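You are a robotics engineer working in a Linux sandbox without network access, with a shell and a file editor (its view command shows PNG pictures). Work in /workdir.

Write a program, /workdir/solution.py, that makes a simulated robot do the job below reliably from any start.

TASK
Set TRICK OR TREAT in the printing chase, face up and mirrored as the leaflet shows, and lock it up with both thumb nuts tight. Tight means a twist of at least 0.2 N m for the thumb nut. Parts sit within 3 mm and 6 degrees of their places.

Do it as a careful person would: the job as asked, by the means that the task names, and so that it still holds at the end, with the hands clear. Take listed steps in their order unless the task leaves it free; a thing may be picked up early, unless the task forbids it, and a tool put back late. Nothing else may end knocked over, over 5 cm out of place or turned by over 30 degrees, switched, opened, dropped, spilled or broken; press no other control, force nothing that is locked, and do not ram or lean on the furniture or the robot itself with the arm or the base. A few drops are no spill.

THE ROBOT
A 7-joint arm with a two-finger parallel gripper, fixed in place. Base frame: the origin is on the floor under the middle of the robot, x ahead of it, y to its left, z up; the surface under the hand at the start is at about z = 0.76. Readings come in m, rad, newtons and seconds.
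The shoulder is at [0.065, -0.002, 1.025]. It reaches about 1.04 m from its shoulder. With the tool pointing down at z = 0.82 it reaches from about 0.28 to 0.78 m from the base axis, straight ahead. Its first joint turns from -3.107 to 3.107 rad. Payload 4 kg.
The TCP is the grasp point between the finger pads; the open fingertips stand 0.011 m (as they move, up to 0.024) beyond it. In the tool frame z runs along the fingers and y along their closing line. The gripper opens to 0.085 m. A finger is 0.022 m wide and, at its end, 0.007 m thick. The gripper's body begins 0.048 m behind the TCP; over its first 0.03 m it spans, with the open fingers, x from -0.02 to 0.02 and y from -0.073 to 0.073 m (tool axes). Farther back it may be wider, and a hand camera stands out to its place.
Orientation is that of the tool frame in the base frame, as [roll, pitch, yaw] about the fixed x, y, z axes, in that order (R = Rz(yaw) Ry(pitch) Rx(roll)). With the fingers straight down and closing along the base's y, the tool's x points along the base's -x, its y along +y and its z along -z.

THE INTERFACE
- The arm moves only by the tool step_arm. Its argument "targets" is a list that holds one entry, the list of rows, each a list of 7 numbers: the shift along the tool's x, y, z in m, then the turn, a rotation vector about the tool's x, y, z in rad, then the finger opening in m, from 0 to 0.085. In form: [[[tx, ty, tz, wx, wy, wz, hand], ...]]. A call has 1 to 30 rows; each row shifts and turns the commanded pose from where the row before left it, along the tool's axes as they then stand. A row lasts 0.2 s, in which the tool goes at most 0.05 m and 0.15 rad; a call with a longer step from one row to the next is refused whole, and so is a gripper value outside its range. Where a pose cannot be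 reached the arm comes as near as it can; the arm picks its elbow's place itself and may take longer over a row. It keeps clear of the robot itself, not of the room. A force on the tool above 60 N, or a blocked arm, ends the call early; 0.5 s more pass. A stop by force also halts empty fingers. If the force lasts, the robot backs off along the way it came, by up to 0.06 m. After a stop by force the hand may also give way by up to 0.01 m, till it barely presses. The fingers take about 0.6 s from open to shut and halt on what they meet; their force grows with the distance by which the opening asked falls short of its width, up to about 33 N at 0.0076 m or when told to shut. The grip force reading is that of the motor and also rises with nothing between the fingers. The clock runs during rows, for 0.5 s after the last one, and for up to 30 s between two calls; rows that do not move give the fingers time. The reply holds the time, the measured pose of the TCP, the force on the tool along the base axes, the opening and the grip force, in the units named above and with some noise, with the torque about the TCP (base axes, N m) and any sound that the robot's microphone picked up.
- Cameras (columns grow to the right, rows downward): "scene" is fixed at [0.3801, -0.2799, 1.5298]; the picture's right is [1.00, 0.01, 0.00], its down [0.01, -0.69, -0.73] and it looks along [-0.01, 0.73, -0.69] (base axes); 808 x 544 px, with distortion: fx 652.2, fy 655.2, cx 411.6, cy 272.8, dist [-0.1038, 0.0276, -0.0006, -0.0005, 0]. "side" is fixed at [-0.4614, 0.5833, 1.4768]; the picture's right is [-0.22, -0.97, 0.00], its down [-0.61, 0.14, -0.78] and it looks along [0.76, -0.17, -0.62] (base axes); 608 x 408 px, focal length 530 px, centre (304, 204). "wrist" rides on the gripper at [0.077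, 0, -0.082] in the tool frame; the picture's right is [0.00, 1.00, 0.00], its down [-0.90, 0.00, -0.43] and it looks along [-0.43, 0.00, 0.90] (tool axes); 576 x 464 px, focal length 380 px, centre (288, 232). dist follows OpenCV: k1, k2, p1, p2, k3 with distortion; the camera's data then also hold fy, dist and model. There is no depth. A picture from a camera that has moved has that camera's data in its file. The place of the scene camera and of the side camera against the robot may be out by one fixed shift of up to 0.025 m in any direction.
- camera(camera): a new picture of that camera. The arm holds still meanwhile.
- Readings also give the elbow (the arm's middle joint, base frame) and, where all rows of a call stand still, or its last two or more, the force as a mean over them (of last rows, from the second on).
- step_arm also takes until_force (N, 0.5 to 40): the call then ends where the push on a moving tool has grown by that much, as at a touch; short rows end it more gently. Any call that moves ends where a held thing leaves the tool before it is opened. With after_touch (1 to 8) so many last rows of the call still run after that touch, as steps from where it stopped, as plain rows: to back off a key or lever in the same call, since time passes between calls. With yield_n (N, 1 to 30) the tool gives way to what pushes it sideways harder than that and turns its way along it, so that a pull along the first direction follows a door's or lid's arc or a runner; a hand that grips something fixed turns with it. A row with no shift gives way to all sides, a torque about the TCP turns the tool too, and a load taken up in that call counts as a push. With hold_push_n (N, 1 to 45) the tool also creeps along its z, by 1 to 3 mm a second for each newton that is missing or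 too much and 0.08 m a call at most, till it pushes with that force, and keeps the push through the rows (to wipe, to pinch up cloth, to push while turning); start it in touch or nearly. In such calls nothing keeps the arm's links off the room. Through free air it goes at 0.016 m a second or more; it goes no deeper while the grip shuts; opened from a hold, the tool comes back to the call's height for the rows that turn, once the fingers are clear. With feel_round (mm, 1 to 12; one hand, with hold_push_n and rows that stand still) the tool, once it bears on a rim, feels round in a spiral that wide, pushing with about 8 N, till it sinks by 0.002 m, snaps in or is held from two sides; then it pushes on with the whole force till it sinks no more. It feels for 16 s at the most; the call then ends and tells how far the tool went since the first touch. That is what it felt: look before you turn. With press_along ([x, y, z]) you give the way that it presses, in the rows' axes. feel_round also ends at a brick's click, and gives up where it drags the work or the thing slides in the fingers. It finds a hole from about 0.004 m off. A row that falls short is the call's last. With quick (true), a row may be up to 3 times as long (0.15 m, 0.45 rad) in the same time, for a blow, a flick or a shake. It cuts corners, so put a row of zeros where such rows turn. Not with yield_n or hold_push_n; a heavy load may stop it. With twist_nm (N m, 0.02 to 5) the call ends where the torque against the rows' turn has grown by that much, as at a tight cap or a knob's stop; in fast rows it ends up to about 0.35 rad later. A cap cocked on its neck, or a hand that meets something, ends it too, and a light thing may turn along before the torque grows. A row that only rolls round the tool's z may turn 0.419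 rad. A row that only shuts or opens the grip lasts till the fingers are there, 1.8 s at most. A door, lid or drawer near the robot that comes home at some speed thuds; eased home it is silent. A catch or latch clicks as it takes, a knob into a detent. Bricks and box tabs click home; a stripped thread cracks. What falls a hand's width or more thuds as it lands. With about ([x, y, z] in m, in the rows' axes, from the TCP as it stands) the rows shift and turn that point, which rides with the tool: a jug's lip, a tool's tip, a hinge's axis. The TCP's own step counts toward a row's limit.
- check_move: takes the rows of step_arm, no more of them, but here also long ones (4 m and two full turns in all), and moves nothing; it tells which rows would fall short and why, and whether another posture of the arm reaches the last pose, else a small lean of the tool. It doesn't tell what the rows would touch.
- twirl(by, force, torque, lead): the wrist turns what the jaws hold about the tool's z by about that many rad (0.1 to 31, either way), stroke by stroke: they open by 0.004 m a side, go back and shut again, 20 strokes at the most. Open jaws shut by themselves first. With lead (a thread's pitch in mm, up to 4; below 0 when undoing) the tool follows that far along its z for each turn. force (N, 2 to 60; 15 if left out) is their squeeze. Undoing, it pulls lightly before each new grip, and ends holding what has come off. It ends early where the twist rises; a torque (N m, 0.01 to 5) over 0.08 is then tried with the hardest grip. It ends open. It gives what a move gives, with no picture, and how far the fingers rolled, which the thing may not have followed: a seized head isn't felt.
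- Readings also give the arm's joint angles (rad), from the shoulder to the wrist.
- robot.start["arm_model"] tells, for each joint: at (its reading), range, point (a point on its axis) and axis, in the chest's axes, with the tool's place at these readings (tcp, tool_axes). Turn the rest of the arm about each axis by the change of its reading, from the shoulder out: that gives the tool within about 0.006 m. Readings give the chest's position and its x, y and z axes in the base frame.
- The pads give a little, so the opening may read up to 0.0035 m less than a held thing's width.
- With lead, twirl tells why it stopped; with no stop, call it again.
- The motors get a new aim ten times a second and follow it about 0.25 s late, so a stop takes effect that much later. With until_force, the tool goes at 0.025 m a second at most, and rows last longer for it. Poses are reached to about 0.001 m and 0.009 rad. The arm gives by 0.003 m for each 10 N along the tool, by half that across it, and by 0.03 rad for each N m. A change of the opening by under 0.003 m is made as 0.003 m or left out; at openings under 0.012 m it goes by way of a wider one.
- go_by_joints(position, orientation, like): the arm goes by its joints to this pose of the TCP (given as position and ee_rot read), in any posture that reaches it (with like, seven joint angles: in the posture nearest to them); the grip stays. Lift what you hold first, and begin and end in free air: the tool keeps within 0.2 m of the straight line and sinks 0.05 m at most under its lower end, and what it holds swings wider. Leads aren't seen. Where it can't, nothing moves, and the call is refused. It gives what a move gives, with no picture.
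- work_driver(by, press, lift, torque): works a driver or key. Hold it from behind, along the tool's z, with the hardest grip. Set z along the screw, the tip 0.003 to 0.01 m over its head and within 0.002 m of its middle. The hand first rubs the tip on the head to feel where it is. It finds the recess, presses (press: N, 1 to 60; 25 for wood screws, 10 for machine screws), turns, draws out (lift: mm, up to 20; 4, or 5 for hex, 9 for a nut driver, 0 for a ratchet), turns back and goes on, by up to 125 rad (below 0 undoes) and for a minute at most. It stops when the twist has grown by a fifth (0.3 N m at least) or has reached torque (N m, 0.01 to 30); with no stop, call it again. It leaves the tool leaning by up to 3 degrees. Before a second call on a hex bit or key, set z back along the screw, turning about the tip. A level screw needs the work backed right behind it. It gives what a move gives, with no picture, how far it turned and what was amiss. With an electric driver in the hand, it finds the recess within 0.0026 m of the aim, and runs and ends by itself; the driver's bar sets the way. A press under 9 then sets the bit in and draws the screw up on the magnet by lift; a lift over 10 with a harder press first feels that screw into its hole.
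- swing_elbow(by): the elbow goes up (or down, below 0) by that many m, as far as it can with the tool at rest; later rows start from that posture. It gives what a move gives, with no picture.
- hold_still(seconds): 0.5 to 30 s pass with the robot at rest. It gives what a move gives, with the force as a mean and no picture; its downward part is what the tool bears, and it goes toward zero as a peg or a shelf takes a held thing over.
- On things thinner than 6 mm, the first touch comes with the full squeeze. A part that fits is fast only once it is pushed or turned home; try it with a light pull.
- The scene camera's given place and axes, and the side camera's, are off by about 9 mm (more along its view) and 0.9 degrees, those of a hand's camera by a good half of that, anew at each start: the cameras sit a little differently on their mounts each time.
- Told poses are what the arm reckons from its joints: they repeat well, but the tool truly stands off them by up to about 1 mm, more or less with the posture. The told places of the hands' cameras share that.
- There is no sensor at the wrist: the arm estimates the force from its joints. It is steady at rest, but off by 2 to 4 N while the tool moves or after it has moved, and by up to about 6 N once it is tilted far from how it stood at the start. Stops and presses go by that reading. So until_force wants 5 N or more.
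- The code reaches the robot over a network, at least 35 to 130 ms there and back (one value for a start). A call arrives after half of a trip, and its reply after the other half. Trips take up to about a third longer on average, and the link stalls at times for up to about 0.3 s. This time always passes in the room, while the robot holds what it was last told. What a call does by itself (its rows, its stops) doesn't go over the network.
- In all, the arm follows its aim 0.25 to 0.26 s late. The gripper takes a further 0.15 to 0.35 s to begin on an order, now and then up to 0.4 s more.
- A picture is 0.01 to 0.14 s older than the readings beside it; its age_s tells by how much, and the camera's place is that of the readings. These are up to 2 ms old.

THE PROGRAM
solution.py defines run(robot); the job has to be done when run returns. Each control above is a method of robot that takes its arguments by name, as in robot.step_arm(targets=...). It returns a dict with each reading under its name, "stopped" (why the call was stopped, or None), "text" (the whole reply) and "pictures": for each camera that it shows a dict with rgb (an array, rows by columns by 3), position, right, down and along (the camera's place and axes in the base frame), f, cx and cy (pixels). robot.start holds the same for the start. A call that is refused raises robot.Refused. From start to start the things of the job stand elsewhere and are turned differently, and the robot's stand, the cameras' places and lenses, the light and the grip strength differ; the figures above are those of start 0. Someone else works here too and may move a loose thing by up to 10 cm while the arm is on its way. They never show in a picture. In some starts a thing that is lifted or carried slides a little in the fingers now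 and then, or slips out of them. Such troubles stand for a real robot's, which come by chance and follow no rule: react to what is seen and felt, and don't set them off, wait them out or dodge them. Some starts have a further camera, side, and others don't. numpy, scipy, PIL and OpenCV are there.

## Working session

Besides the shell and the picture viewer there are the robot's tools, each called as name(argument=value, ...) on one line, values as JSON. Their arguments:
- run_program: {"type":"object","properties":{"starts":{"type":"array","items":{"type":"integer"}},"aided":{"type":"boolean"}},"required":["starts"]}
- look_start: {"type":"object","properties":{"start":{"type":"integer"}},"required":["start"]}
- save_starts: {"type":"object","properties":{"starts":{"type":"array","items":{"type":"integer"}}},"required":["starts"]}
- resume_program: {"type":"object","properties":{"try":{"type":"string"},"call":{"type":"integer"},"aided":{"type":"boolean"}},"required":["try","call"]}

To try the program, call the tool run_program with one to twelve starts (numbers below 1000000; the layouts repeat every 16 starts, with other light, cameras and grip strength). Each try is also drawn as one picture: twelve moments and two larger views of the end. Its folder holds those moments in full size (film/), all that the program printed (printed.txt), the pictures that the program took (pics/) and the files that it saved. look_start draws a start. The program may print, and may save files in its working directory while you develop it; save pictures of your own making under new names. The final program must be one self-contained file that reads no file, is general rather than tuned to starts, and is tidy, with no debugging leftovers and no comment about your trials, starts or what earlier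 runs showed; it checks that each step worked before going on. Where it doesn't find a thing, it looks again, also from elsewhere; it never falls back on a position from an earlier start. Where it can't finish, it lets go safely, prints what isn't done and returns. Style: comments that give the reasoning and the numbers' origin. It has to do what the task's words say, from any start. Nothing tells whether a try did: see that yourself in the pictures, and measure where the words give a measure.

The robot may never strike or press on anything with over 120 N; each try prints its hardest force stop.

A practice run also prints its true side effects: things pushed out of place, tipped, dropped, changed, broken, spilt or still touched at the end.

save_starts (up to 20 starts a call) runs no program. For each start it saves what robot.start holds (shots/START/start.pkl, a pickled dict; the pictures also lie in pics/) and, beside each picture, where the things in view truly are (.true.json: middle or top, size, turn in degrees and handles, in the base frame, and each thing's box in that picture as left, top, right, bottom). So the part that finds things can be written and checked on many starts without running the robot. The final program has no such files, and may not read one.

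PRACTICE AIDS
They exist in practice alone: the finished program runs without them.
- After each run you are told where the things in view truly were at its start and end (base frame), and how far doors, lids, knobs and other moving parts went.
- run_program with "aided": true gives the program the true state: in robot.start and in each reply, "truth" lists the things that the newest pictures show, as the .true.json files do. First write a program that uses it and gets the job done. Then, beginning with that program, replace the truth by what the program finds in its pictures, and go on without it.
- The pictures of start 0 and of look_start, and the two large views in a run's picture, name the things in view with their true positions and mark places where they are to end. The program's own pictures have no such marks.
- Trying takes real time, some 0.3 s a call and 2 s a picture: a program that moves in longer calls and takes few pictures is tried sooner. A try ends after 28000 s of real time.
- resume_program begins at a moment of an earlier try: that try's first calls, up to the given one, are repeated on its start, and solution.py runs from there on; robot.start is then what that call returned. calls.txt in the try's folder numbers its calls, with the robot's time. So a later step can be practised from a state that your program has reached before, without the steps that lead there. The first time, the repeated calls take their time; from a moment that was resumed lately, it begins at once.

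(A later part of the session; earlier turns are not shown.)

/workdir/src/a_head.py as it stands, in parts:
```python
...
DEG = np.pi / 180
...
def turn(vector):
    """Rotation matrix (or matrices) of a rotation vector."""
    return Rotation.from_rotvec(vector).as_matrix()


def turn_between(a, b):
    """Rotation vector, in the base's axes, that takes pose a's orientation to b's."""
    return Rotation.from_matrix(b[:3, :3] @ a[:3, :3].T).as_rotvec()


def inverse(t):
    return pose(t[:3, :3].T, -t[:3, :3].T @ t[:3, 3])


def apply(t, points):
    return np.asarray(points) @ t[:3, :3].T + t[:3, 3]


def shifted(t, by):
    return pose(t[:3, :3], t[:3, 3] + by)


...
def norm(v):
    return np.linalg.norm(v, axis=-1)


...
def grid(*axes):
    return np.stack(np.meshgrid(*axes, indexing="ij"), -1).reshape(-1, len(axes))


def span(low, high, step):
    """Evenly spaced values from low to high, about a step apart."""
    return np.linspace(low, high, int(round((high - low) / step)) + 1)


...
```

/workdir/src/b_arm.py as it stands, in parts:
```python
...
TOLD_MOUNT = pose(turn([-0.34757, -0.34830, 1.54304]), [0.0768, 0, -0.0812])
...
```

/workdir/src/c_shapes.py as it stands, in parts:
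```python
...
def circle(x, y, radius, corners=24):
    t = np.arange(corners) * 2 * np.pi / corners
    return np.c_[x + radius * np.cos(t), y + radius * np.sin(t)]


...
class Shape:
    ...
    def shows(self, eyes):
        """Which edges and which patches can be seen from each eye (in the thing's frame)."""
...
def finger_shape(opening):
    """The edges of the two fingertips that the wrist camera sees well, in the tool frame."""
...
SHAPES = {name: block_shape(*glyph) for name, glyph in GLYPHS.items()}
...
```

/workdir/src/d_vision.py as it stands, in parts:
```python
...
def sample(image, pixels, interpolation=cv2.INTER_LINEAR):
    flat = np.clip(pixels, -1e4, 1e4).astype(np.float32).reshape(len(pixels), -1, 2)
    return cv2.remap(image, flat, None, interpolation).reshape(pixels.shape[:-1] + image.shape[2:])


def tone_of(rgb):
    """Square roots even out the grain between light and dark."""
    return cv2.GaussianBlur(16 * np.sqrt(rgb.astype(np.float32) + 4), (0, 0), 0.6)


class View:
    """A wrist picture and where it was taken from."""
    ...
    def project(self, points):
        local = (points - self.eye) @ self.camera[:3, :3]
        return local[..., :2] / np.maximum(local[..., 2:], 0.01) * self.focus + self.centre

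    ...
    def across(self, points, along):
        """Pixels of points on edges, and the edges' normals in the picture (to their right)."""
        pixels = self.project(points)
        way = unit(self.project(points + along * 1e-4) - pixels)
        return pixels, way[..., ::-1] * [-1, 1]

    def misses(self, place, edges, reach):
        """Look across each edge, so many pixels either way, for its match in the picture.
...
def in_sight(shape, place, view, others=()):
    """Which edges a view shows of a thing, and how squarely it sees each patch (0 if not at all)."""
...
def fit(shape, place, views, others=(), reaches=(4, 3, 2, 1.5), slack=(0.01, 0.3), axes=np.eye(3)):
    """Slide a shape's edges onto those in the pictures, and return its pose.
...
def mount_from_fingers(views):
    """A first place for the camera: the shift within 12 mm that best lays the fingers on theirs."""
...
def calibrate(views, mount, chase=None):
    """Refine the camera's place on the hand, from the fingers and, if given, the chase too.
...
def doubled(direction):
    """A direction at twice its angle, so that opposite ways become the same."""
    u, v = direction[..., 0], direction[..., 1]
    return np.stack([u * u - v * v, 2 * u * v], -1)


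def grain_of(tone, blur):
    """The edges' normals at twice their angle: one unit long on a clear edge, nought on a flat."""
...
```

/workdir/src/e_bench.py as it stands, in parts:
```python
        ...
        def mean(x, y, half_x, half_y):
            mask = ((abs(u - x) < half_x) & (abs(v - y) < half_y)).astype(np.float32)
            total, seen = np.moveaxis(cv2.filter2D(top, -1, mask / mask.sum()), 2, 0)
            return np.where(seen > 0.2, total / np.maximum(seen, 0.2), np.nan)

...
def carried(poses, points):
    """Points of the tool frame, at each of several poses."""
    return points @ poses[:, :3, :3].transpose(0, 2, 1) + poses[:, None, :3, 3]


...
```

run_program(starts=[8,9,10,11,12,13,14,15])

```text
start 8: the program ran to its end; ended at 60 s after 45 calls; force stops 0; side effects: none; picture: runs/009_start8/film.png
truly, at the start (base frame, m): spacing bar middle [0.58, -0.15, 0.773], turned -90.0 degrees; spacing bar middle [0.656, -0.197, 0.773], turned -151.0 degrees; wood letter block middle [0.703, 0.322, 0.775], turned -126.0 degrees; wood letter block middle [0.52, 0.318, 0.778], turned 3.0 degrees; wood letter block middle [0.703, 0.451, 0.772], turned 20.0 degrees; wood letter block middle [0.577, -0.058, 0.778], turned 67.0 degrees; wood letter block middle [0.702, 0.143, 0.775], turned -94.0 degrees; pumpkin block middle [0.684, -0.129, 0.778], turned -82.0 degrees; wood letter block middle [0.571, 0.328, 0.778], turned 74.0 degrees; wood letter block middle [0.562, -0.238, 0.778], turned -143.0 degrees; bat block middle [0.697, 0.065, 0.776], turned -100.0 degrees; wood letter block middle [0.622, 0.379, 0.778], turned -42.0 degrees; wood letter block middle [0.474, 0.307, 0.778], turned 118.0 degrees; wood letter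 block middle [0.462, -0.151, 0.778], turned -160.0 degrees; wood letter block middle [0.609, 0.541, 0.772], turned -35.0 degrees; wood letter block middle [0.544, -0.116, 0.778], turned -26.0 degrees
truly, at the end (base frame, m): spacing bar middle [0.58, -0.15, 0.773], turned -90.0 degrees; spacing bar middle [0.656, -0.197, 0.773], turned -151.0 degrees; wood letter block middle [0.703, 0.322, 0.775], turned -126.0 degrees; wood letter block middle [0.52, 0.318, 0.778], turned 3.0 degrees; wood letter block middle [0.703, 0.451, 0.772], turned 20.0 degrees; wood letter block middle [0.577, -0.058, 0.778], turned 67.0 degrees; wood letter block middle [0.702, 0.143, 0.775], turned -94.0 degrees; pumpkin block middle [0.684, -0.129, 0.778], turned -82.0 degrees; wood letter block middle [0.571, 0.328, 0.778], turned 74.0 degrees; wood letter block middle [0.562, -0.238, 0.778], turned -143.0 degrees; bat block middle [0.697, 0.065, 0.776], turned -100.0 degrees; wood letter block middle [0.622, 0.379, 0.778], turned -42.0 degrees; wood letter block middle [0.474, 0.307, 0.778], turned 118.0 degrees; wood letter block middle [0.462, -0.151, 0.778], turned -160.0 degrees; wood letter block middle [0.609, 0.541, 0.772], turned -35.0 degrees; wood letter block middle [0.544, -0.116, 0.778], turned -26.0 degrees

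start 9: the program ran to its end; ended at 60 s after 44 calls; force stops 0; side effects: none; picture: runs/009_start9/film.png
truly, at the start (base frame, m): spacing bar middle [0.655, 0.248, 0.773], turned -155.0 degrees; spacing bar middle [0.642, 0.362, 0.772], turned -161.0 degrees; wood letter block middle [0.044, 0.68, 0.778], turned 133.0 degrees; wood letter block middle [0.392, 0.617, 0.769], turned -156.0 degrees; wood letter block middle [0.147, 0.611, 0.778], turned -140.0 degrees; wood letter block middle [0.477, 0.319, 0.778], turned 94.0 degrees; wood letter block middle [0.187, 0.722, 0.778], turned -177.0 degrees; pumpkin block middle [0.554, 0.219, 0.778], turned -160.0 degrees; wood letter block middle [0.258, 0.73, 0.776], turned 153.0 degrees; wood letter block middle [0.539, 0.459, 0.775], turned -169.0 degrees; bat block middle [0.162, 0.829, 0.772], turned 76.0 degrees; wood letter block middle [0.239, 0.413, 0.778], turned 107.0 degrees; wood letter block middle [0.476, 0.487, 0.778], turned -139.0 degrees; wood letter block middle [0.575, 0.115, 0.772], turned 63.0 degrees; wood letter block middle [0.169, 0.547, 0.778], turned -150.0 degrees; wood letter block middle [0.482, 0.207, 0.778], turned 62.0 degrees
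truly, at the end (base frame, m): spacing bar middle [0.655, 0.248, 0.773], turned -155.0 degrees; spacing bar middle [0.642, 0.362, 0.772], turned -161.0 degrees; wood letter block middle [0.044, 0.68, 0.778], turned 133.0 degrees; wood letter block middle [0.392, 0.617, 0.769], turned -156.0 degrees; wood letter block middle [0.147, 0.611, 0.778], turned -140.0 degrees; wood letter block middle [0.477, 0.319, 0.778], turned 94.0 degrees; wood letter block middle [0.187, 0.722, 0.778], turned -177.0 degrees; pumpkin block middle [0.554, 0.219, 0.778], turned -160.0 degrees; wood letter block middle [0.258, 0.73, 0.776], turned 153.0 degrees; wood letter block middle [0.539, 0.459, 0.775], turned -169.0 degrees; bat block middle [0.162, 0.829, 0.772], turned 76.0 degrees; wood letter block middle [0.239, 0.413, 0.778], turned 107.0 degrees; wood letter block middle [0.476, 0.487, 0.778], turned -139.0 degrees; wood letter block middle [0.575, 0.115, 0.772], turned 63.0 degrees; wood letter block middle [0.169, 0.547, 0.778], turned -150.0 degrees; wood letter block middle [0.482, 0.207, 0.778], turned 62.0 degrees

start 10: the program ran to its end; ended at 60 s after 45 calls; force stops 0; side effects: none; picture: runs/009_start10/film.png
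truly, at the start (base frame, m): spacing bar middle [0.391, 0.311, 0.773], turned 28.0 degrees; spacing bar middle [0.532, 0.352, 0.773], turned -58.0 degrees; wood letter block middle [0.265, 0.376, 0.776], turned 125.0 degrees; wood letter block middle [0.203, 0.566, 0.778], turned 11.0 degrees; wood letter block middle [0.215, 0.677, 0.778], turned 113.0 degrees; wood letter block middle [0.635, 0.367, 0.772], turned -170.0 degrees; wood letter block middle [0.424, 0.593, 0.77], turned -134.0 degrees; pumpkin block middle [0.595, 0.214, 0.772], turned 42.0 degrees; wood letter block middle [0.042, 0.804, 0.772], turned -10.0 degrees; wood letter block middle [0.496, 0.436, 0.778], turned -68.0 degrees; bat block middle [0.229, 0.756, 0.776], turned -84.0 degrees; wood letter block middle [0.187, 0.467, 0.778], turned 113.0 degrees; wood letter block middle [0.098, 0.648, 0.778], turned -104.0 degrees; wood letter block middle [0.505, 0.312, 0.778], turned -110.0 degrees; wood letter block middle [0.043, 0.634, 0.778], turned 126.0 degrees; wood letter block middle [0.456, 0.212, 0.778], turned 56.0 degrees
truly, at the end (base frame, m): spacing bar middle [0.391, 0.311, 0.773], turned 28.0 degrees; spacing bar middle [0.532, 0.352, 0.773], turned -58.0 degrees; wood letter block middle [0.265, 0.376, 0.776], turned 125.0 degrees; wood letter block middle [0.203, 0.566, 0.778], turned 11.0 degrees; wood letter block middle [0.215, 0.677, 0.778], turned 113.0 degrees; wood letter block middle [0.635, 0.367, 0.772], turned -170.0 degrees; wood letter block middle [0.424, 0.593, 0.77], turned -134.0 degrees; pumpkin block middle [0.595, 0.214, 0.772], turned 42.0 degrees; wood letter block middle [0.042, 0.804, 0.772], turned -10.0 degrees; wood letter block middle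 [0.496, 0.436, 0.778], turned -68.0 degrees; bat block middle [0.229, 0.756, 0.776], turned -84.0 degrees; wood letter block middle [0.187, 0.467, 0.778], turned 113.0 degrees; wood letter block middle [0.098, 0.648, 0.778], turned -104.0 degrees; wood letter block middle [0.505, 0.312, 0.778], turned -110.0 degrees; wood letter block middle [0.043, 0.634, 0.778], turned 126.0 degrees; wood letter block middle [0.456, 0.212, 0.778], turned 56.0 degrees

start 11: the program ran to its end; ended at 63 s after 45 calls; force stops 0; side effects: none; picture: runs/009_start11/film.png
truly, at the start (base frame, m): spacing bar middle [0.577, -0.068, 0.773], turned 9.0 degrees; spacing bar middle [0.672, -0.052, 0.773], turned -98.0 degrees; wood letter block middle [0.466, 0.183, 0.778], turned 158.0 degrees; wood letter block middle [0.467, 0.443, 0.778], turned -173.0 degrees; wood letter block middle [0.515, 0.559, 0.775], turned -28.0 degrees; wood letter block middle [0.456, -0.034, 0.777], turned -137.0 degrees; wood letter block middle [0.57, 0.297, 0.778], turned 158.0 degrees; pumpkin block middle [0.588, -0.005, 0.778], turned 20.0 degrees; wood letter block middle [0.455, 0.4, 0.776], turned 86.0 degrees; wood letter block middle [0.688, 0.235, 0.778], turned -168.0 degrees; bat block middle [0.63, 0.071, 0.778], turned -110.0 degrees; wood letter block middle [0.618, 0.398, 0.778], turned 0.0 degrees; wood letter block middle [0.698, 0.379, 0.776], turned -121.0 degrees; wood letter block middle [0.682, -0.183, 0.778], turned -80.0 degrees; wood letter block middle [0.461, 0.091, 0.778], turned 66.0 degrees; wood letter block middle [0.58, 0.053, 0.778], turned -76.0 degrees
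truly, at the end (base frame, m): spacing bar middle [0.577, -0.068, 0.773], turned 9.0 degrees; spacing bar middle [0.672, -0.052, 0.773], turned -98.0 degrees; wood letter block middle [0.466, 0.183, 0.778], turned 158.0 degrees; wood letter block middle [0.467, 0.443, 0.778], turned -173.0 degrees; wood letter block middle [0.515, 0.559, 0.775], turned -28.0 degrees; wood letter block middle [0.456, -0.034, 0.777], turned -137.0 degrees; wood letter block middle [0.57, 0.297, 0.778], turned 158.0 degrees; pumpkin block middle [0.588, -0.005, 0.778], turned 20.0 degrees; wood letter block middle [0.455, 0.4, 0.776], turned 86.0 degrees; wood letter block middle [0.688, 0.235, 0.778], turned -168.0 degrees; bat block middle [0.63, 0.071, 0.778], turned -110.0 degrees; wood letter block middle [0.618, 0.398, 0.778], turned 0.0 degrees; wood letter block middle [0.698, 0.379, 0.776], turned -121.0 degrees; wood letter block middle [0.682, -0.183, 0.778], turned -80.0 degrees; wood letter block middle [0.461, 0.091, 0.778], turned 66.0 degrees; wood letter block middle [0.58, 0.053, 0.778], turned -76.0 degrees

start 12: the program ran to its end; ended at 61 s after 45 calls; force stops 0; side effects: none; picture: runs/009_start12/film.png
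truly, at the start (base frame, m): spacing bar middle [0.467, -0.056, 0.773], turned -63.0 degrees; spacing bar middle [0.597, -0.121, 0.773], turned 48.0 degrees; wood letter block middle [0.652, 0.263, 0.775], turned 74.0 degrees; wood letter block middle [0.452, 0.399, 0.778], turned -131.0 degrees; wood letter block middle [0.478, 0.339, 0.778], turned -93.0 degrees; wood letter block middle [0.584, 0.041, 0.778], turned 75.0 degrees; wood letter block middle [0.51, 0.294, 0.778], turned 22.0 degrees; pumpkin block middle [0.45, 0.068, 0.778], turned -167.0 degrees; wood letter block middle [0.405, 0.502, 0.777], turned -76.0 degrees; wood letter block middle [0.628, -0.244, 0.772], turned -90.0 degrees; bat block middle [0.656, 0.391, 0.775], turned -83.0 degrees; wood letter block middle [0.626, 0.501, 0.778], turned -100.0 degrees; wood letter block middle [0.541, 0.41, 0.778], turned -155.0 degrees; wood letter block middle [0.412, -0.151, 0.778], turned -142.0 degrees; wood letter block middle [0.553, 0.586, 0.772], turned 93.0 degrees; wood letter block middle [0.663, -0.042, 0.77], turned 167.0 degrees
truly, at the end (base frame, m): spacing bar middle [0.467, -0.056, 0.773], turned -63.0 degrees; spacing bar middle [0.597, -0.121, 0.773], turned 48.0 degrees; wood letter block middle [0.652, 0.263, 0.775], turned 74.0 degrees; wood letter block middle [0.452, 0.399, 0.778], turned -131.0 degrees; wood letter block middle [0.478, 0.339, 0.778], turned -93.0 degrees; wood letter block middle [0.584, 0.041, 0.778], turned 75.0 degrees; wood letter block middle [0.51, 0.294, 0.778], turned 22.0 degrees; pumpkin block middle [0.45, 0.068, 0.778], turned -167.0 degrees; wood letter block middle [0.405, 0.502, 0.777], turned -76.0 degrees; wood letter block middle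 [0.628, -0.244, 0.772], turned -90.0 degrees; bat block middle [0.656, 0.391, 0.775], turned -83.0 degrees; wood letter block middle [0.626, 0.501, 0.778], turned -100.0 degrees; wood letter block middle [0.541, 0.41, 0.778], turned -155.0 degrees; wood letter block middle [0.412, -0.151, 0.778], turned -142.0 degrees; wood letter block middle [0.553, 0.586, 0.772], turned 93.0 degrees; wood letter block middle [0.663, -0.042, 0.77], turned 167.0 degrees

start 13: the program ran to its end; ended at 65 s after 45 calls; force stops 0; side effects: none; picture: runs/009_start13/film.png
truly, at the start (base frame, m): spacing bar middle [0.588, 0.146, 0.772], turned 122.0 degrees; spacing bar middle [0.685, 0.271, 0.773], turned -9.0 degrees; wood letter block middle [0.261, 0.555, 0.778], turned 95.0 degrees; wood letter block middle [0.466, 0.494, 0.778], turned 72.0 degrees; wood letter block middle [0.309, 0.663, 0.778], turned 37.0 degrees; wood letter block middle [0.515, 0.45, 0.778], turned -43.0 degrees; wood letter block middle [0.455, 0.558, 0.77], turned 49.0 degrees; pumpkin block middle [0.482, 0.348, 0.778], turned -3.0 degrees; wood letter block middle [0.148, 0.587, 0.778], turned -12.0 degrees; wood letter block middle [0.441, 0.276, 0.778], turned 27.0 degrees; bat block middle [0.309, 0.6, 0.778], turned -45.0 degrees; wood letter block middle [0.156, 0.831, 0.772], turned -176.0 degrees; wood letter block middle [0.212, 0.446, 0.778], turned -120.0 degrees; wood letter block middle [0.581, 0.415, 0.772], turned -108.0 degrees; wood letter block middle [0.073, 0.602, 0.778], turned 8.0 degrees; wood letter block middle [0.412, 0.571, 0.776], turned 143.0 degrees
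truly, at the end (base frame, m): spacing bar middle [0.588, 0.146, 0.772], turned 122.0 degrees; spacing bar middle [0.685, 0.271, 0.773], turned -9.0 degrees; wood letter block middle [0.261, 0.555, 0.778], turned 95.0 degrees; wood letter block middle [0.466, 0.494, 0.778], turned 72.0 degrees; wood letter block middle [0.309, 0.663, 0.778], turned 37.0 degrees; wood letter block middle [0.515, 0.45, 0.778], turned -43.0 degrees; wood letter block middle [0.455, 0.558, 0.77], turned 49.0 degrees; pumpkin block middle [0.482, 0.348, 0.778], turned -3.0 degrees; wood letter block middle [0.148, 0.587, 0.778], turned -12.0 degrees; wood letter block middle [0.441, 0.276, 0.778], turned 27.0 degrees; bat block middle [0.309, 0.6, 0.778], turned -45.0 degrees; wood letter block middle [0.156, 0.831, 0.772], turned -176.0 degrees; wood letter block middle [0.212, 0.446, 0.778], turned -120.0 degrees; wood letter block middle [0.581, 0.415, 0.772], turned -108.0 degrees; wood letter block middle [0.073, 0.602, 0.778], turned 8.0 degrees; wood letter block middle [0.412, 0.571, 0.776], turned 143.0 degrees

start 14: the program ran to its end; ended at 60 s after 44 calls; force stops 0; side effects: none; picture: runs/009_start14/film.png
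truly, at the start (base frame, m): spacing bar middle [0.628, 0.204, 0.772], turned 17.0 degrees; spacing bar middle [0.425, 0.301, 0.773], turned -40.0 degrees; wood letter block middle [0.37, 0.366, 0.778], turned 66.0 degrees; wood letter block middle [0.12, 0.75, 0.778], turned -77.0 degrees; wood letter block middle [0.404, 0.658, 0.775], turned -49.0 degrees; wood letter block middle [0.533, 0.375, 0.778], turned 10.0 degrees; wood letter block middle [0.224, 0.844, 0.774], turned -154.0 degrees; pumpkin block middle [0.621, 0.357, 0.778], turned -70.0 degrees; wood letter block middle [0.171, 0.665, 0.778], turned -96.0 degrees; wood letter block middle [0.686, 0.349, 0.778], turned -20.0 degrees; bat block middle [0.246, 0.539, 0.778], turned 156.0 degrees; wood letter block middle [0.286, 0.735, 0.778], turned -5.0 degrees; wood letter block middle [0.562, 0.512, 0.773], turned -146.0 degrees; wood letter block middle [0.713, 0.268, 0.772], turned 75.0 degrees; wood letter block middle [0.109, 0.648, 0.778], turned 67.0 degrees; wood letter block middle [0.438, 0.405, 0.778], turned 151.0 degrees
truly, at the end (base frame, m): spacing bar middle [0.628, 0.204, 0.772], turned 17.0 degrees; spacing bar middle [0.425, 0.301, 0.773], turned -40.0 degrees; wood letter block middle [0.37, 0.366, 0.778], turned 66.0 degrees; wood letter block middle [0.12, 0.75, 0.778], turned -77.0 degrees; wood letter block middle [0.404, 0.658, 0.775], turned -49.0 degrees; wood letter block middle [0.533, 0.375, 0.778], turned 10.0 degrees; wood letter block middle [0.224, 0.844, 0.774], turned -154.0 degrees; pumpkin block middle [0.621, 0.357, 0.778], turned -70.0 degrees; wood letter block middle [0.171, 0.665, 0.778], turned -96.0 degrees; wood letter block middle [0.686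, 0.349, 0.778], turned -20.0 degrees; bat block middle [0.246, 0.539, 0.778], turned 156.0 degrees; wood letter block middle [0.286, 0.735, 0.778], turned -5.0 degrees; wood letter block middle [0.562, 0.512, 0.773], turned -146.0 degrees; wood letter block middle [0.713, 0.268, 0.772], turned 75.0 degrees; wood letter block middle [0.109, 0.648, 0.778], turned 67.0 degrees; wood letter block middle [0.438, 0.405, 0.778], turned 151.0 degrees

start 15: the program ran to its end; ended at 93 s after 55 calls; force stops 0; side effects: none; picture: runs/009_start15/film.png
truly, at the start (base frame, m): spacing bar middle [0.72, 0.187, 0.773], turned 119.0 degrees; spacing bar middle [0.686, 0.298, 0.773], turned 36.0 degrees; wood letter block middle [0.388, 0.597, 0.776], turned 112.0 degrees; wood letter block middle [0.331, 0.564, 0.778], turned -53.0 degrees; wood letter block middle [0.45, 0.237, 0.778], turned -38.0 degrees; wood letter block middle [0.567, 0.404, 0.778], turned 94.0 degrees; wood letter block middle [0.532, 0.457, 0.775], turned -30.0 degrees; pumpkin block middle [0.438, 0.55, 0.776], turned 63.0 degrees; wood letter block middle [0.251, 0.7, 0.778], turned 117.0 degrees; wood letter block middle [0.744, 0.242, 0.776], turned 3.0 degrees; bat block middle [0.306, 0.603, 0.778], turned -122.0 degrees; wood letter block middle [0.266, 0.448, 0.778], turned -15.0 degrees; wood letter block middle [0.189, 0.517, 0.778], turned 43.0 degrees; wood letter block middle [0.54, 0.328, 0.778], turned 179.0 degrees; wood letter block middle [0.474, 0.512, 0.776], turned -53.0 degrees; wood letter block middle [0.304, 0.338, 0.776], turned 128.0 degrees
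truly, at the end (base frame, m): spacing bar middle [0.72, 0.187, 0.773], turned 119.0 degrees; spacing bar middle [0.686, 0.298, 0.773], turned 36.0 degrees; wood letter block middle [0.388, 0.597, 0.776], turned 112.0 degrees; wood letter block middle [0.331, 0.564, 0.778], turned -53.0 degrees; wood letter block middle [0.45, 0.237, 0.778], turned -38.0 degrees; wood letter block middle [0.567, 0.404, 0.778], turned 94.0 degrees; wood letter block middle [0.532, 0.457, 0.775], turned -30.0 degrees; pumpkin block middle [0.438, 0.55, 0.776], turned 63.0 degrees; wood letter block middle [0.251, 0.7, 0.778], turned 117.0 degrees; wood letter block middle [0.744, 0.242, 0.776], turned 3.0 degrees; bat block middle [0.306, 0.603, 0.778], turned -122.0 degrees; wood letter block middle [0.266, 0.448, 0.778], turned -15.0 degrees; wood letter block middle [0.189, 0.517, 0.778], turned 43.0 degrees; wood letter block middle [0.54, 0.328, 0.778], turned 179.0 degrees; wood letter block middle [0.474, 0.512, 0.776], turned -53.0 degrees; wood letter block middle [0.304, 0.338, 0.776], turned 128.0 degrees
```

```bash
cd /workdir && df -h . | tail -1 && mkdir -p data && for s in $(seq 0 15); do d=$(ls -d runs/00[89]_start$s); mv $d/survey.pkl data/s$s.pkl; done; cat runs/009_start15/log.txt; rm -f view/a.png; python3 -c "
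import pickle,numpy as np,cv2
ims=[]
for s in range(16):
    B,L=pickle.load(open(f'data/s{s}.pkl','rb')); im=L[14 if s%2 else 11][0]['rgb']
    ims.append(cv2.resize(im[:,:,::-1],None,fx=.62,fy=.62,interpolation=cv2.INTER_AREA)); cv2.putText(ims[-1],str(s),(5,20),0,.7,(0,255,0),2)
    print(len(L),end=' ')
cv2.imwrite('view/a.png',np.vstack([np.hstack(ims[i:i+4]) for i in (0,4,8,12)]))
"
```

```text
/dev/vda        252G  2.2G   79G   3% /
1 6.0 [ 0.48  0.69 -0.14  1.18 -0.36  1.38  1.86] [ 0.3 -0.4  0.3] [ 0.  -0.3 -0.3]
2 20.6 [ 0.46  0.66  0.03  0.94  0.33  1.14 -1.37] [-0.2 -0.4 -0.3] [ 0.  -0.9 -0.5]
3 22.8 [ 0.71  0.57  0.06  1.08  0.4   1.17 -1.61] [-0.3 -0.4 -0.3] [-0.4 -0.2  1. ]
4 25.0 [ 0.96  0.58  0.08  1.06  0.45  1.28 -1.83] [-0.2 -0.4 -0. ] [0.2 0.  0.3]
5 27.2 [ 1.18  0.67  0.08  0.9   0.47  1.45 -2.  ] [-0.1 -0.4 -0.3] [-0.5  0.2 -0.1]
6 29.5 [ 1.37  0.74  0.02  0.82  0.57  1.49 -1.97] [-0.3 -0.4 -0.3] [ 0.3 -0.4  0.2]
7 31.7 [ 1.55  0.88  0.01  0.58  0.63  1.57 -1.83] [-0.2 -0.3 -0.2] [-0.3 -0.7 -0.2]
8 45.5 [ 1.23  0.75 -0.01  0.77 -0.29  1.18  1.24] [ 0.3 -0.2 -0.2] [-0.9 -0.1 -0.4]
9 48.1 [ 1.28  0.75 -0.08  1.26 -0.37  0.83  1.27] [ 0.1 -0.6 -0.2] [-0.3 -0.2 -0.1]
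10 50.5 [ 1.1   0.99 -0.06  0.76 -0.4   1.32  1.29] [-0.3 -0.5  0.1] [ 0.3 -0.1 -0.5]
11 53.5 [ 1.01  0.64 -0.11  1.49 -0.44  0.82  1.56] [ 0.5 -0.7 -0.2] [-0.5  0.1 -0.4]
12 56.0 [ 0.88  0.9  -0.09  0.96 -0.39  1.32  1.52] [ 0.2 -0.4  0.1] [ 0.2 -0.3 -0.2]
13 58.6 [ 0.71  0.6  -0.14  1.58 -0.47  0.9   1.84] [ 0.2 -0.3 -0.1] [ 0.3 -0.4 -0. ]
14 61.2 [ 0.66  0.89 -0.07  0.98 -0.39  1.4   1.73] [ 0.1 -0.4 -0.2] [ 0.   0.1 -0. ]
15 63.6 [ 0.46  0.63 -0.11  1.51 -0.45  1.06  2.07] [ 0.2 -0.8  0.1] [-0.1  0.4  0.4]
16 66.6 [ 0.46  0.98 -0.05  0.79 -0.35  1.58  1.88] [ 0.1 -0.3  0.2] [ 0.2  0.3 -0.3]
17 69.1 [ 0.23  0.73 -0.09  1.3  -0.41  1.25  2.24] [ 0.3 -0.3 -0.4] [0.2 0.3 0.6]
18 71.7 [ 0.26  1.03  0.    0.67 -0.39  1.63  1.83] [-0.  -0.4 -0.2] [ 0.4  0.4 -0.7]
19 74.1 [ 0.07  0.93 -0.05  0.9  -0.37  1.53  2.33] [-0.  -0.3 -0.1] [0.3 0.1 0.4]
20 90.8 [ 0.56  0.93  0.03  0.89  0.44  1.31 -1.43] [-0.2 -0.3 -0.4] [0.1 0.4 0.9]
21 93.2 [ 0.4   0.68  0.04  1.41  0.46  0.82 -1.45] [-0. -0. -0.] [ 0.1 -0.1  0.5]
21 21 21 21 21 21 21 21 21 21 21 21 21 21 21 21 
```

View /workdir/view/a.png

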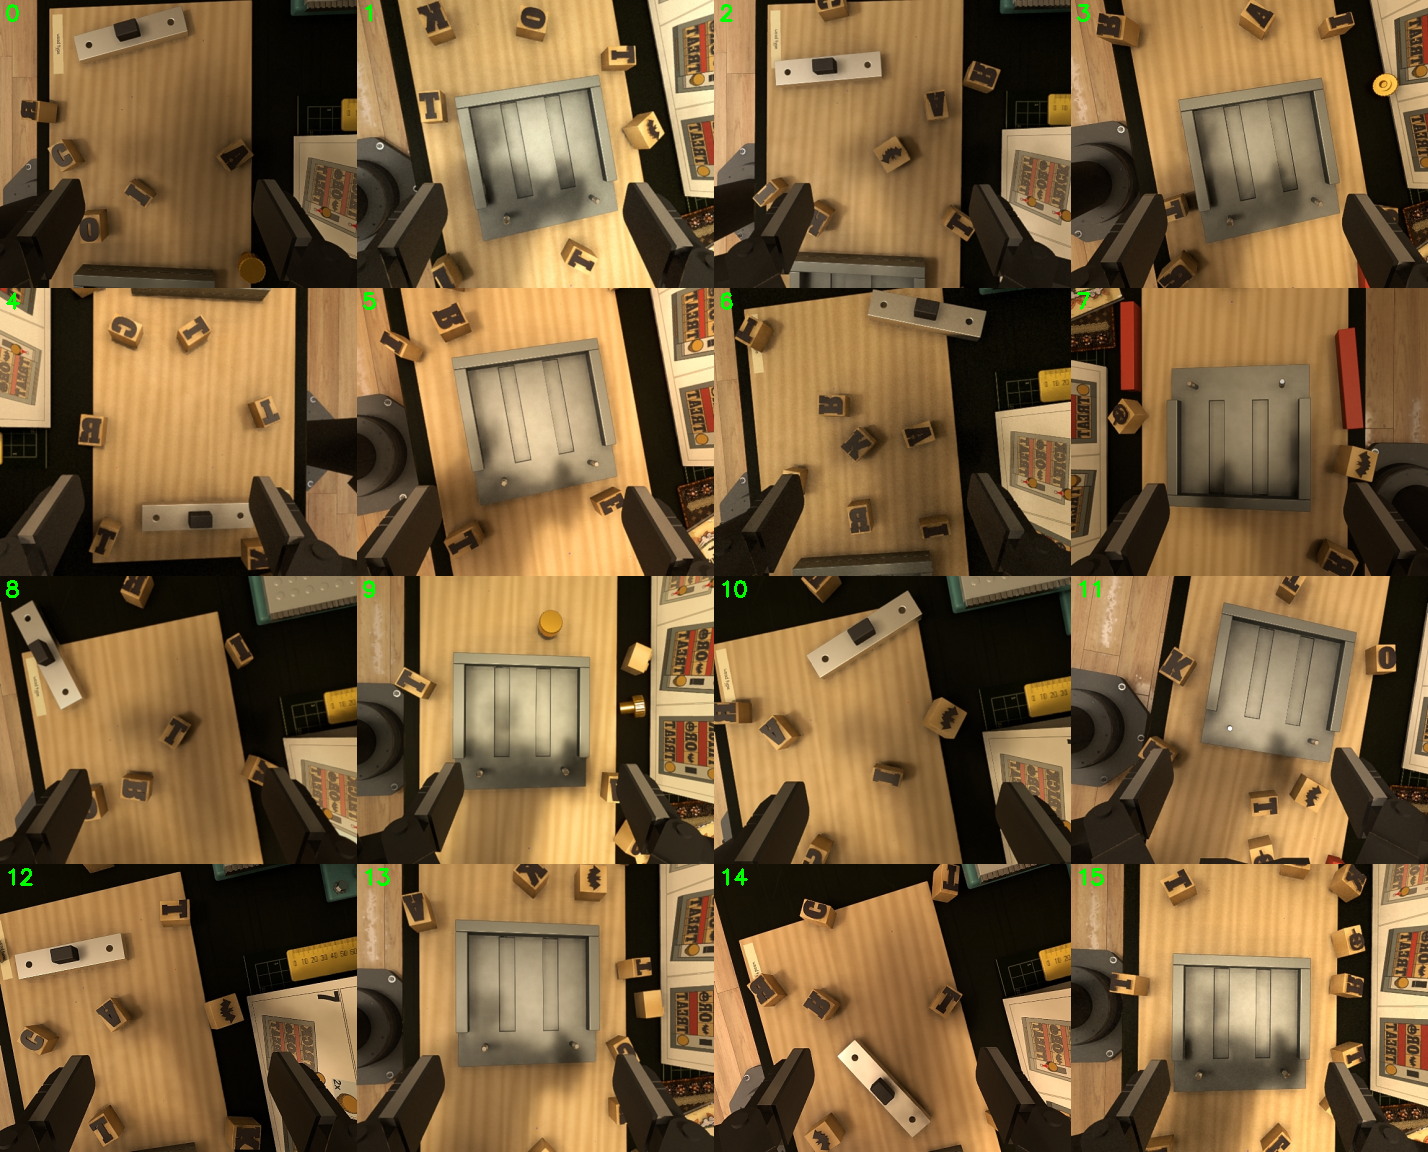

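```bash
cd /workdir && cat >> src/d_vision.py <<'EOF'
def colours_of(rgb, wood):
    """How much (-1 to 1) each pixel looks like wood, ink, red paint, brass and steel."""
    return np.zeros(rgb.shape[:2] + (5,), np.float32)


def features(view, middle, half, scale, wood, blur):
    """Colours and grain of a square cut from a view; all nought where the view is blocked."""
    size = (2 * half + 1,) * 2
    warp = np.c_[np.eye(2) * scale, half - scale * middle]
    rgb = view.rgb if scale > 0.8 else cv2.GaussianBlur(view.rgb, (0, 0), 0.4 / scale)
    rgb = cv2.warpAffine(rgb, warp, size, borderMode=cv2.BORDER_REPLICATE)
    free = cv2.warpAffine(view.free, warp, size, flags=cv2.INTER_NEAREST)
    return np.dstack([colours_of(rgb, wood), grain_of(tone_of(rgb), blur)]) * free[..., None]


def standing(shape, rotations):
    """Poses with these rotations in which a shape rests on z = 0, its middle over the origin."""
    poses = np.tile(np.eye(4), (len(rotations), 1, 1))
    poses[:, :3, :3] = rotations
    poses[:, :2, 3] = -(rotations @ shape.middle)[:, :2]
    poses[:, 2, 3] = -(rotations[:, 2] @ shape.corners.T).min(1)
    return poses


def search(shape, rotations, spots, views, wood, keep=3):
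    """Try a shape in every rotation, resting on every spot. Returns the best (score, pose)s."""
    poses = standing(shape, rotations)
    centre = spots.mean(0)
    poses[:, :3, 3] += centre
    lift = shape.middle[2] * Z
    scores = np.zeros((len(poses), len(spots)), np.float32)
    for view in views:
        middle = view.project(centre + lift)
        scale = min(1, 30 * norm(view.eye - centre) / (shape.radius * view.focus))
        edges, facing = shape.shows(np.einsum("ni,nij->nj", view.eye - poses[:, :3, 3], poses[:, :3, :3]))
        pixels, normal = view.across(carried(poses, shape.edges[:, :3]),
                                     shape.edges[:, 3:6] @ rotations.transpose(0, 2, 1))
        grain = doubled(normal) / np.maximum(edges.sum(1), 1)[:, None, None]
        facing /= facing.sum(1, keepdims=True) + 1e-6
        e, p = np.nonzero(edges), np.nonzero(facing)
        pixels = np.r_[pixels[e], pixels[e], view.project(carried(poses, shape.patches[:, :3]))[p]]
        channel = np.r_[np.repeat([5, 6], len(e[0])), shape.patches[p[1], 6].astype(int)]
        pixels = np.rint((pixels - middle) * scale).astype(int)
        shifts = np.rint((view.project(spots + lift) - middle) * scale).astype(int)
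        half = int(np.abs(pixels).max() + np.abs(shifts).max())
        if half > 400:
            continue
        cut = features(view, middle, half, scale, wood, 1.2)
        stride = np.array([1, 2 * half + 1]) * cut.shape[2]
        index = (pixels + half) @ stride + channel
        used = np.bincount(index, minlength=cut.size) > 0
        template = sparse.csr_matrix(
            (np.r_[grain[e].T.ravel(), 0.6 * facing[p]].astype(np.float32),
             (np.r_[e[0], e[0], p[0]], (np.cumsum(used) - 1)[index])), (len(poses), used.sum()))
        scores += template @ cut.ravel()[np.flatnonzero(used)[:, None] + shifts @ stride]
    best, found = scores.argmax(1), []
    for k in np.argsort(-scores.max(1)):
        if all(norm(turn_between(poses[k], other)) > 0.5 for _, other in found):
            found.append((scores[k, best[k]] / len(views), shifted(poses[k], spots[best[k]] - centre)))
            if len(found) == keep:
                break
    return found


def agreement(shape, place, views, wood, others=()):
    """How well (up to 1) pictures bear out a pose: by edges, by colours, and how much was seen."""
    total, count = np.zeros(2), np.zeros(2)
    for view in views:
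        edges, facing = in_sight(shape, place, view, others)
        if edges.sum() < 5 or facing.sum() < 1:
            continue
        edges = shape.edges[edges]
        _, miss, _, weight = view.misses(place, edges, 2)
        pixels = view.project(apply(place, shape.patches[facing > 0, :3]))
        colours = colours_of(sample(view.rgb, pixels[None]), wood)[0]
        colours = colours[np.arange(len(pixels)), shape.patches[facing > 0, 6].astype(int)]
        total += weight @ np.exp(-(miss / 0.9) ** 2), colours @ facing[facing > 0]
        count += len(edges), facing.sum()
    return (*(total / np.maximum(count, 1)), count[0] / len(shape.edges))


EOF
cat > dev/off.py <<'EOF'
import glob,pickle,json,time,sys
for f in sorted(glob.glob('/workdir/src/*.py')): exec(compile(open(f).read(),f,'exec'))
np.set_printoptions(suppress=True,linewidth=170,precision=3)
ORDER=['bar','bar']+'K C I R T pumpkin R O bat T A E R T'.split()
def load(s):
    B,L=pickle.load(open(f'/workdir/data/s{s}.pkl','rb'))
    try: m,C=pickle.load(open(f'/workdir/data/c{s}.pkl','rb'))
    except FileNotFoundError: m,C=TOLD_MOUNT,None
    return B,[View(p,m,w) for p,w in L],m,C
def truth(s):
    T=json.load(open(f'/workdir/shots/{s}/pics/000_scene.true.json'))['things']; assert len(T)==16,len(T)
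    return list(zip(ORDER,T))
def draw(v,things,k=2,box=None,size=None,gamma=.75):
    im=(255*(v.rgb[:,:,::-1]/255.)**gamma).astype(np.uint8)
    U=[v.project(apply(p,s.edges[in_sight(s,p,v)[0],:3])) for s,p in things]
    if box is None:
        s,p=things[0]; c=v.project(apply(p,s.middle)); h=1.5*s.radius*v.focus/norm(v.eye-p[:3,3]); box=(c[0]-h,c[1]-h,2*h,2*h)
        if size: k=size/(2*h)
    im=cv2.warpAffine(im,np.array([[k,0,-k*box[0]],[0,k,-k*box[1]]],float),(int(round(box[2]*k)),int(round(box[3]*k))),flags=cv2.INTER_CUBIC)
    for uv in U:
        for q in (uv-box[:2])*k:
            if np.abs(q).max()<1e4: cv2.circle(im,(int(q[0]*16),int(q[1]*16)),10,(0,255,0),-1,cv2.LINE_AA,4)
    return im
def sheet(ims,n,name='/workdir/view/a.png'):
    ims=list(ims)+[np.zeros_like(ims[0])]*(-len(ims)%n)
    cv2.imwrite(name,np.vstack([np.hstack(ims[i:i+n]) for i in range(0,len(ims),n)]))
EOF
cat > dev/t_cal.py <<'EOF'
exec(open('dev/off.py').read())
S=SHAPES['chase']; ims=[]
for s in range(16):
    B,V,_,_=load(s); t=time.time()
    m=mount_from_fingers([V[0],V[12],V[16]]); m,_=calibrate(V,m); m1=m
    spots=apply(B,grid(span(-.04,.04,.004),span(-.04,.04,.004),[0]))
    rots=turn(np.array([(a+b)*DEG*Z for a in (0,90,180,270) for b in range(-12,13,3)]))@B[:3,:3]
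    f=search(S,rots,spots,V[:1],None)
    C=fit(S,f[0][1],V[:1],reaches=(6,5,4,3,2,1.5),slack=(.01,.01,.003,.003,.003,.1))
    C=fit(S,C,V,reaches=(5,4,3))
    m,C=calibrate(V,m,C)
    print(s,[round(float(x[0]),2) for x in f],(m-TOLD_MOUNT)[:3,3]*1e3,turn_between(TOLD_MOUNT,m)/DEG,turn_between(m1,m)/DEG,C[:3,3]*1e3,Rotation.from_matrix(C[:3,:3]).as_euler('xyz',True).round(2),np.round(agreement(S,C,V,None),2),round(time.time()-t,1))
    pickle.dump((m,C),open(f'data/c{s}.pkl','wb'))
EOF
python3 dev/t_cal.py
```

```text
0 [0.48, 0.38, 0.37] [-4.243  4.553 -2.597] [ 0.034 -0.135 -0.355] [ 0.053 -0.039  0.024] [304.017 509.191 776.27 ] [  0.03   0.08 -44.97] [0.75 0.   5.35] 2.1
1 [0.4, 0.3, 0.3] [-5.219  0.082  3.   ] [-0.255 -0.527  0.115] [ 0.091 -0.013  0.148] [339.407 543.868 775.212] [ -0.04   0.06 -44.99] [0.72 0.   5.03] 2.0
2 [0.49, 0.36, 0.36] [ 3.727 -0.474 -9.256] [ 0.017 -0.367 -0.728] [ 0.068 -0.001  0.038] [339.952 473.041 775.129] [  0.11  -0.02 -45.  ] [0.72 0.   5.33] 1.9
3 [0.44, 0.34, 0.34] [-0.938 -2.924  4.416] [-0.222 -0.222 -0.166] [-0.079 -0.02  -0.194] [303.287 437.974 774.883] [  0.05  -0.27 -44.93] [0.76 0.   4.93] 2.0
4 [0.43, 0.38, 0.35] [ 1.206  5.051 -2.238] [-0.284 -0.426 -0.559] [-0.023  0.061 -0.01 ] [517.129 226.577 775.891] [  0.02  -0.04 -44.97] [0.69 0.   5.27] 2.0
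5 [0.4, 0.36, 0.35] [-2.11   1.806  6.816] [-0.186  0.391 -0.068] [-0.102  0.028  0.164] [574.745  43.99  775.534] [  0.14  -0.03 -90.08] [0.64 0.   5.39] 2.0
6 [0.48, 0.35, 0.34] [-0.223  3.001 -4.772] [-0.371  0.387 -0.028] [0.122 0.073 0.083] [268.309 544.281 775.771] [ -0.02  -0.13 -44.99] [0.74 0.   4.89] 2.0
7 [0.48, 0.36, 0.35] [-0.259 -3.16   4.182] [-0.078 -0.133  0.138] [0.039 0.055 0.037] [516.93  226.152 775.577] [  0.14  -0.01 -44.96] [0.74 0.   5.3 ] 2.0
8 [0.25, 0.23, 0.19] [0.594 1.738 1.28 ] [ 0.02  -0.209  0.394] [0.084 0.002 0.091] [575.043 205.437 774.774] [ -0.18   0.06 -90.09] [0.45 0.   5.08] 2.0
9 [0.44, 0.37, 0.36] [  6.579  -1.279 -10.762] [ 0.705 -0.255 -0.148] [ 0.307 -0.026  0.23 ] [305.867 509.033 772.278] [  0.02  -0.03 -45.04] [0.7  0.   5.45] 1.9
10 [0.38, 0.29, 0.29] [-1.74 -4.58 11.23] [-0.082  0.497 -0.093] [-0.02   0.018  0.114] [268.322 544.178 776.171] [ -0.06  -0.05 -44.9 ] [0.74 0.   4.84] 2.0
11 [0.51, 0.41, 0.34] [ -2.319  -1.257 -10.214] [-0.195 -0.546  0.213] [-0.004 -0.002 -0.035] [574.79  244.538 775.609] [  0.01  -0.05 -89.98] [0.74 0.   5.11] 1.9
12 [0.44, 0.34, 0.32] [-1.64  -0.453  2.301] [-0.472 -0.293  0.948] [-0.025  0.005  0.014] [524.664 244.089 775.696] [  0.09  -0.17 -89.97] [0.8  0.   4.92] 2.0
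13 [0.49, 0.37, 0.31] [ 0.421  2.551 -0.617] [-0.58   0.04  -0.086] [-0.006  0.039  0.006] [304.03  508.687 775.925] [ -0.18   0.14 -44.97] [0.74 0.   5.23] 1.9
14 [0.4, 0.31, 0.31] [ 1.199 -0.317 -4.788] [ 0.021 -0.688  0.473] [ 0.054 -0.106  0.123] [339.799 544.035 775.22 ] [ -0.06  -0.15 -44.99] [0.78 0.   5.37] 1.9
15 [0.45, 0.34, 0.33] [ 9.732  1.354 -7.507] [ 0.553 -0.042 -0.634] [0.096 0.07  0.115] [375.097 437.121 775.686] [ -0.05   0.01 -45.04] [0.75 0.   5.29] 2.0
```

```bash
cd /workdir && rm -f view/a.png; head -5 runs/009_start9/log.txt; python3 - <<'EOF'
exec(open('dev/off.py').read())
ims=[]
for s in (8,9):
    B,V,m,C=load(s)
    for v in (V[0],V[14]):
        im=draw(v,[(SHAPES['chase'],C)],k=1.4,box=(0,0,576,464))
        for q in v.project(apply(v.tool,finger_shape(v.opening)[:,:3]))*1.4: cv2.circle(im,(int(q[0]*16),int(q[1]*16)),10,(0,255,0),-1,cv2.LINE_AA,4)
        ims.append(im)
    print(inverse(B)@C)
sheet(ims,2)
EOF
```

```text
1 7.7 [ 0.69  0.68 -0.05  1.19 -0.42  1.32  1.74] [ 0.2 -0.1 -3.3] [-0.1  0.3 -0.3]
2 12.8 [ 0.07  0.83  0.    0.69 -0.63  1.5   1.83] [ 1.   0.3 -2.7] [-0.3 -0.2 -0.6]
3 15.1 [ 0.26  0.71 -0.01  0.87 -0.57  1.45  1.94] [ 0.8  0.4 -3. ] [-0.6  0.4  0.1]
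4 17.3 [ 0.46  0.67 -0.06  0.9  -0.48  1.43  1.95] [ 0.7  0.3 -3. ] [-0.3  0.3  0.1]
5 19.5 [ 0.69  0.6  -0.04  1.03 -0.46  1.27  1.78] [ 1.   0.3 -3.2] [-0.5  0.  -0.4]
[[ 0.996 -0.086  0.001 -0.022]
 [ 0.086  0.996  0.003  0.005]
 [-0.001 -0.003  1.     0.009]
 [ 0.     0.     0.     1.   ]]
[[ 1.     0.001 -0.    -0.059]
 [-0.001  1.    -0.    -0.029]
 [ 0.     0.     1.     0.006]
 [ 0.     0.     0.     1.   ]]
```

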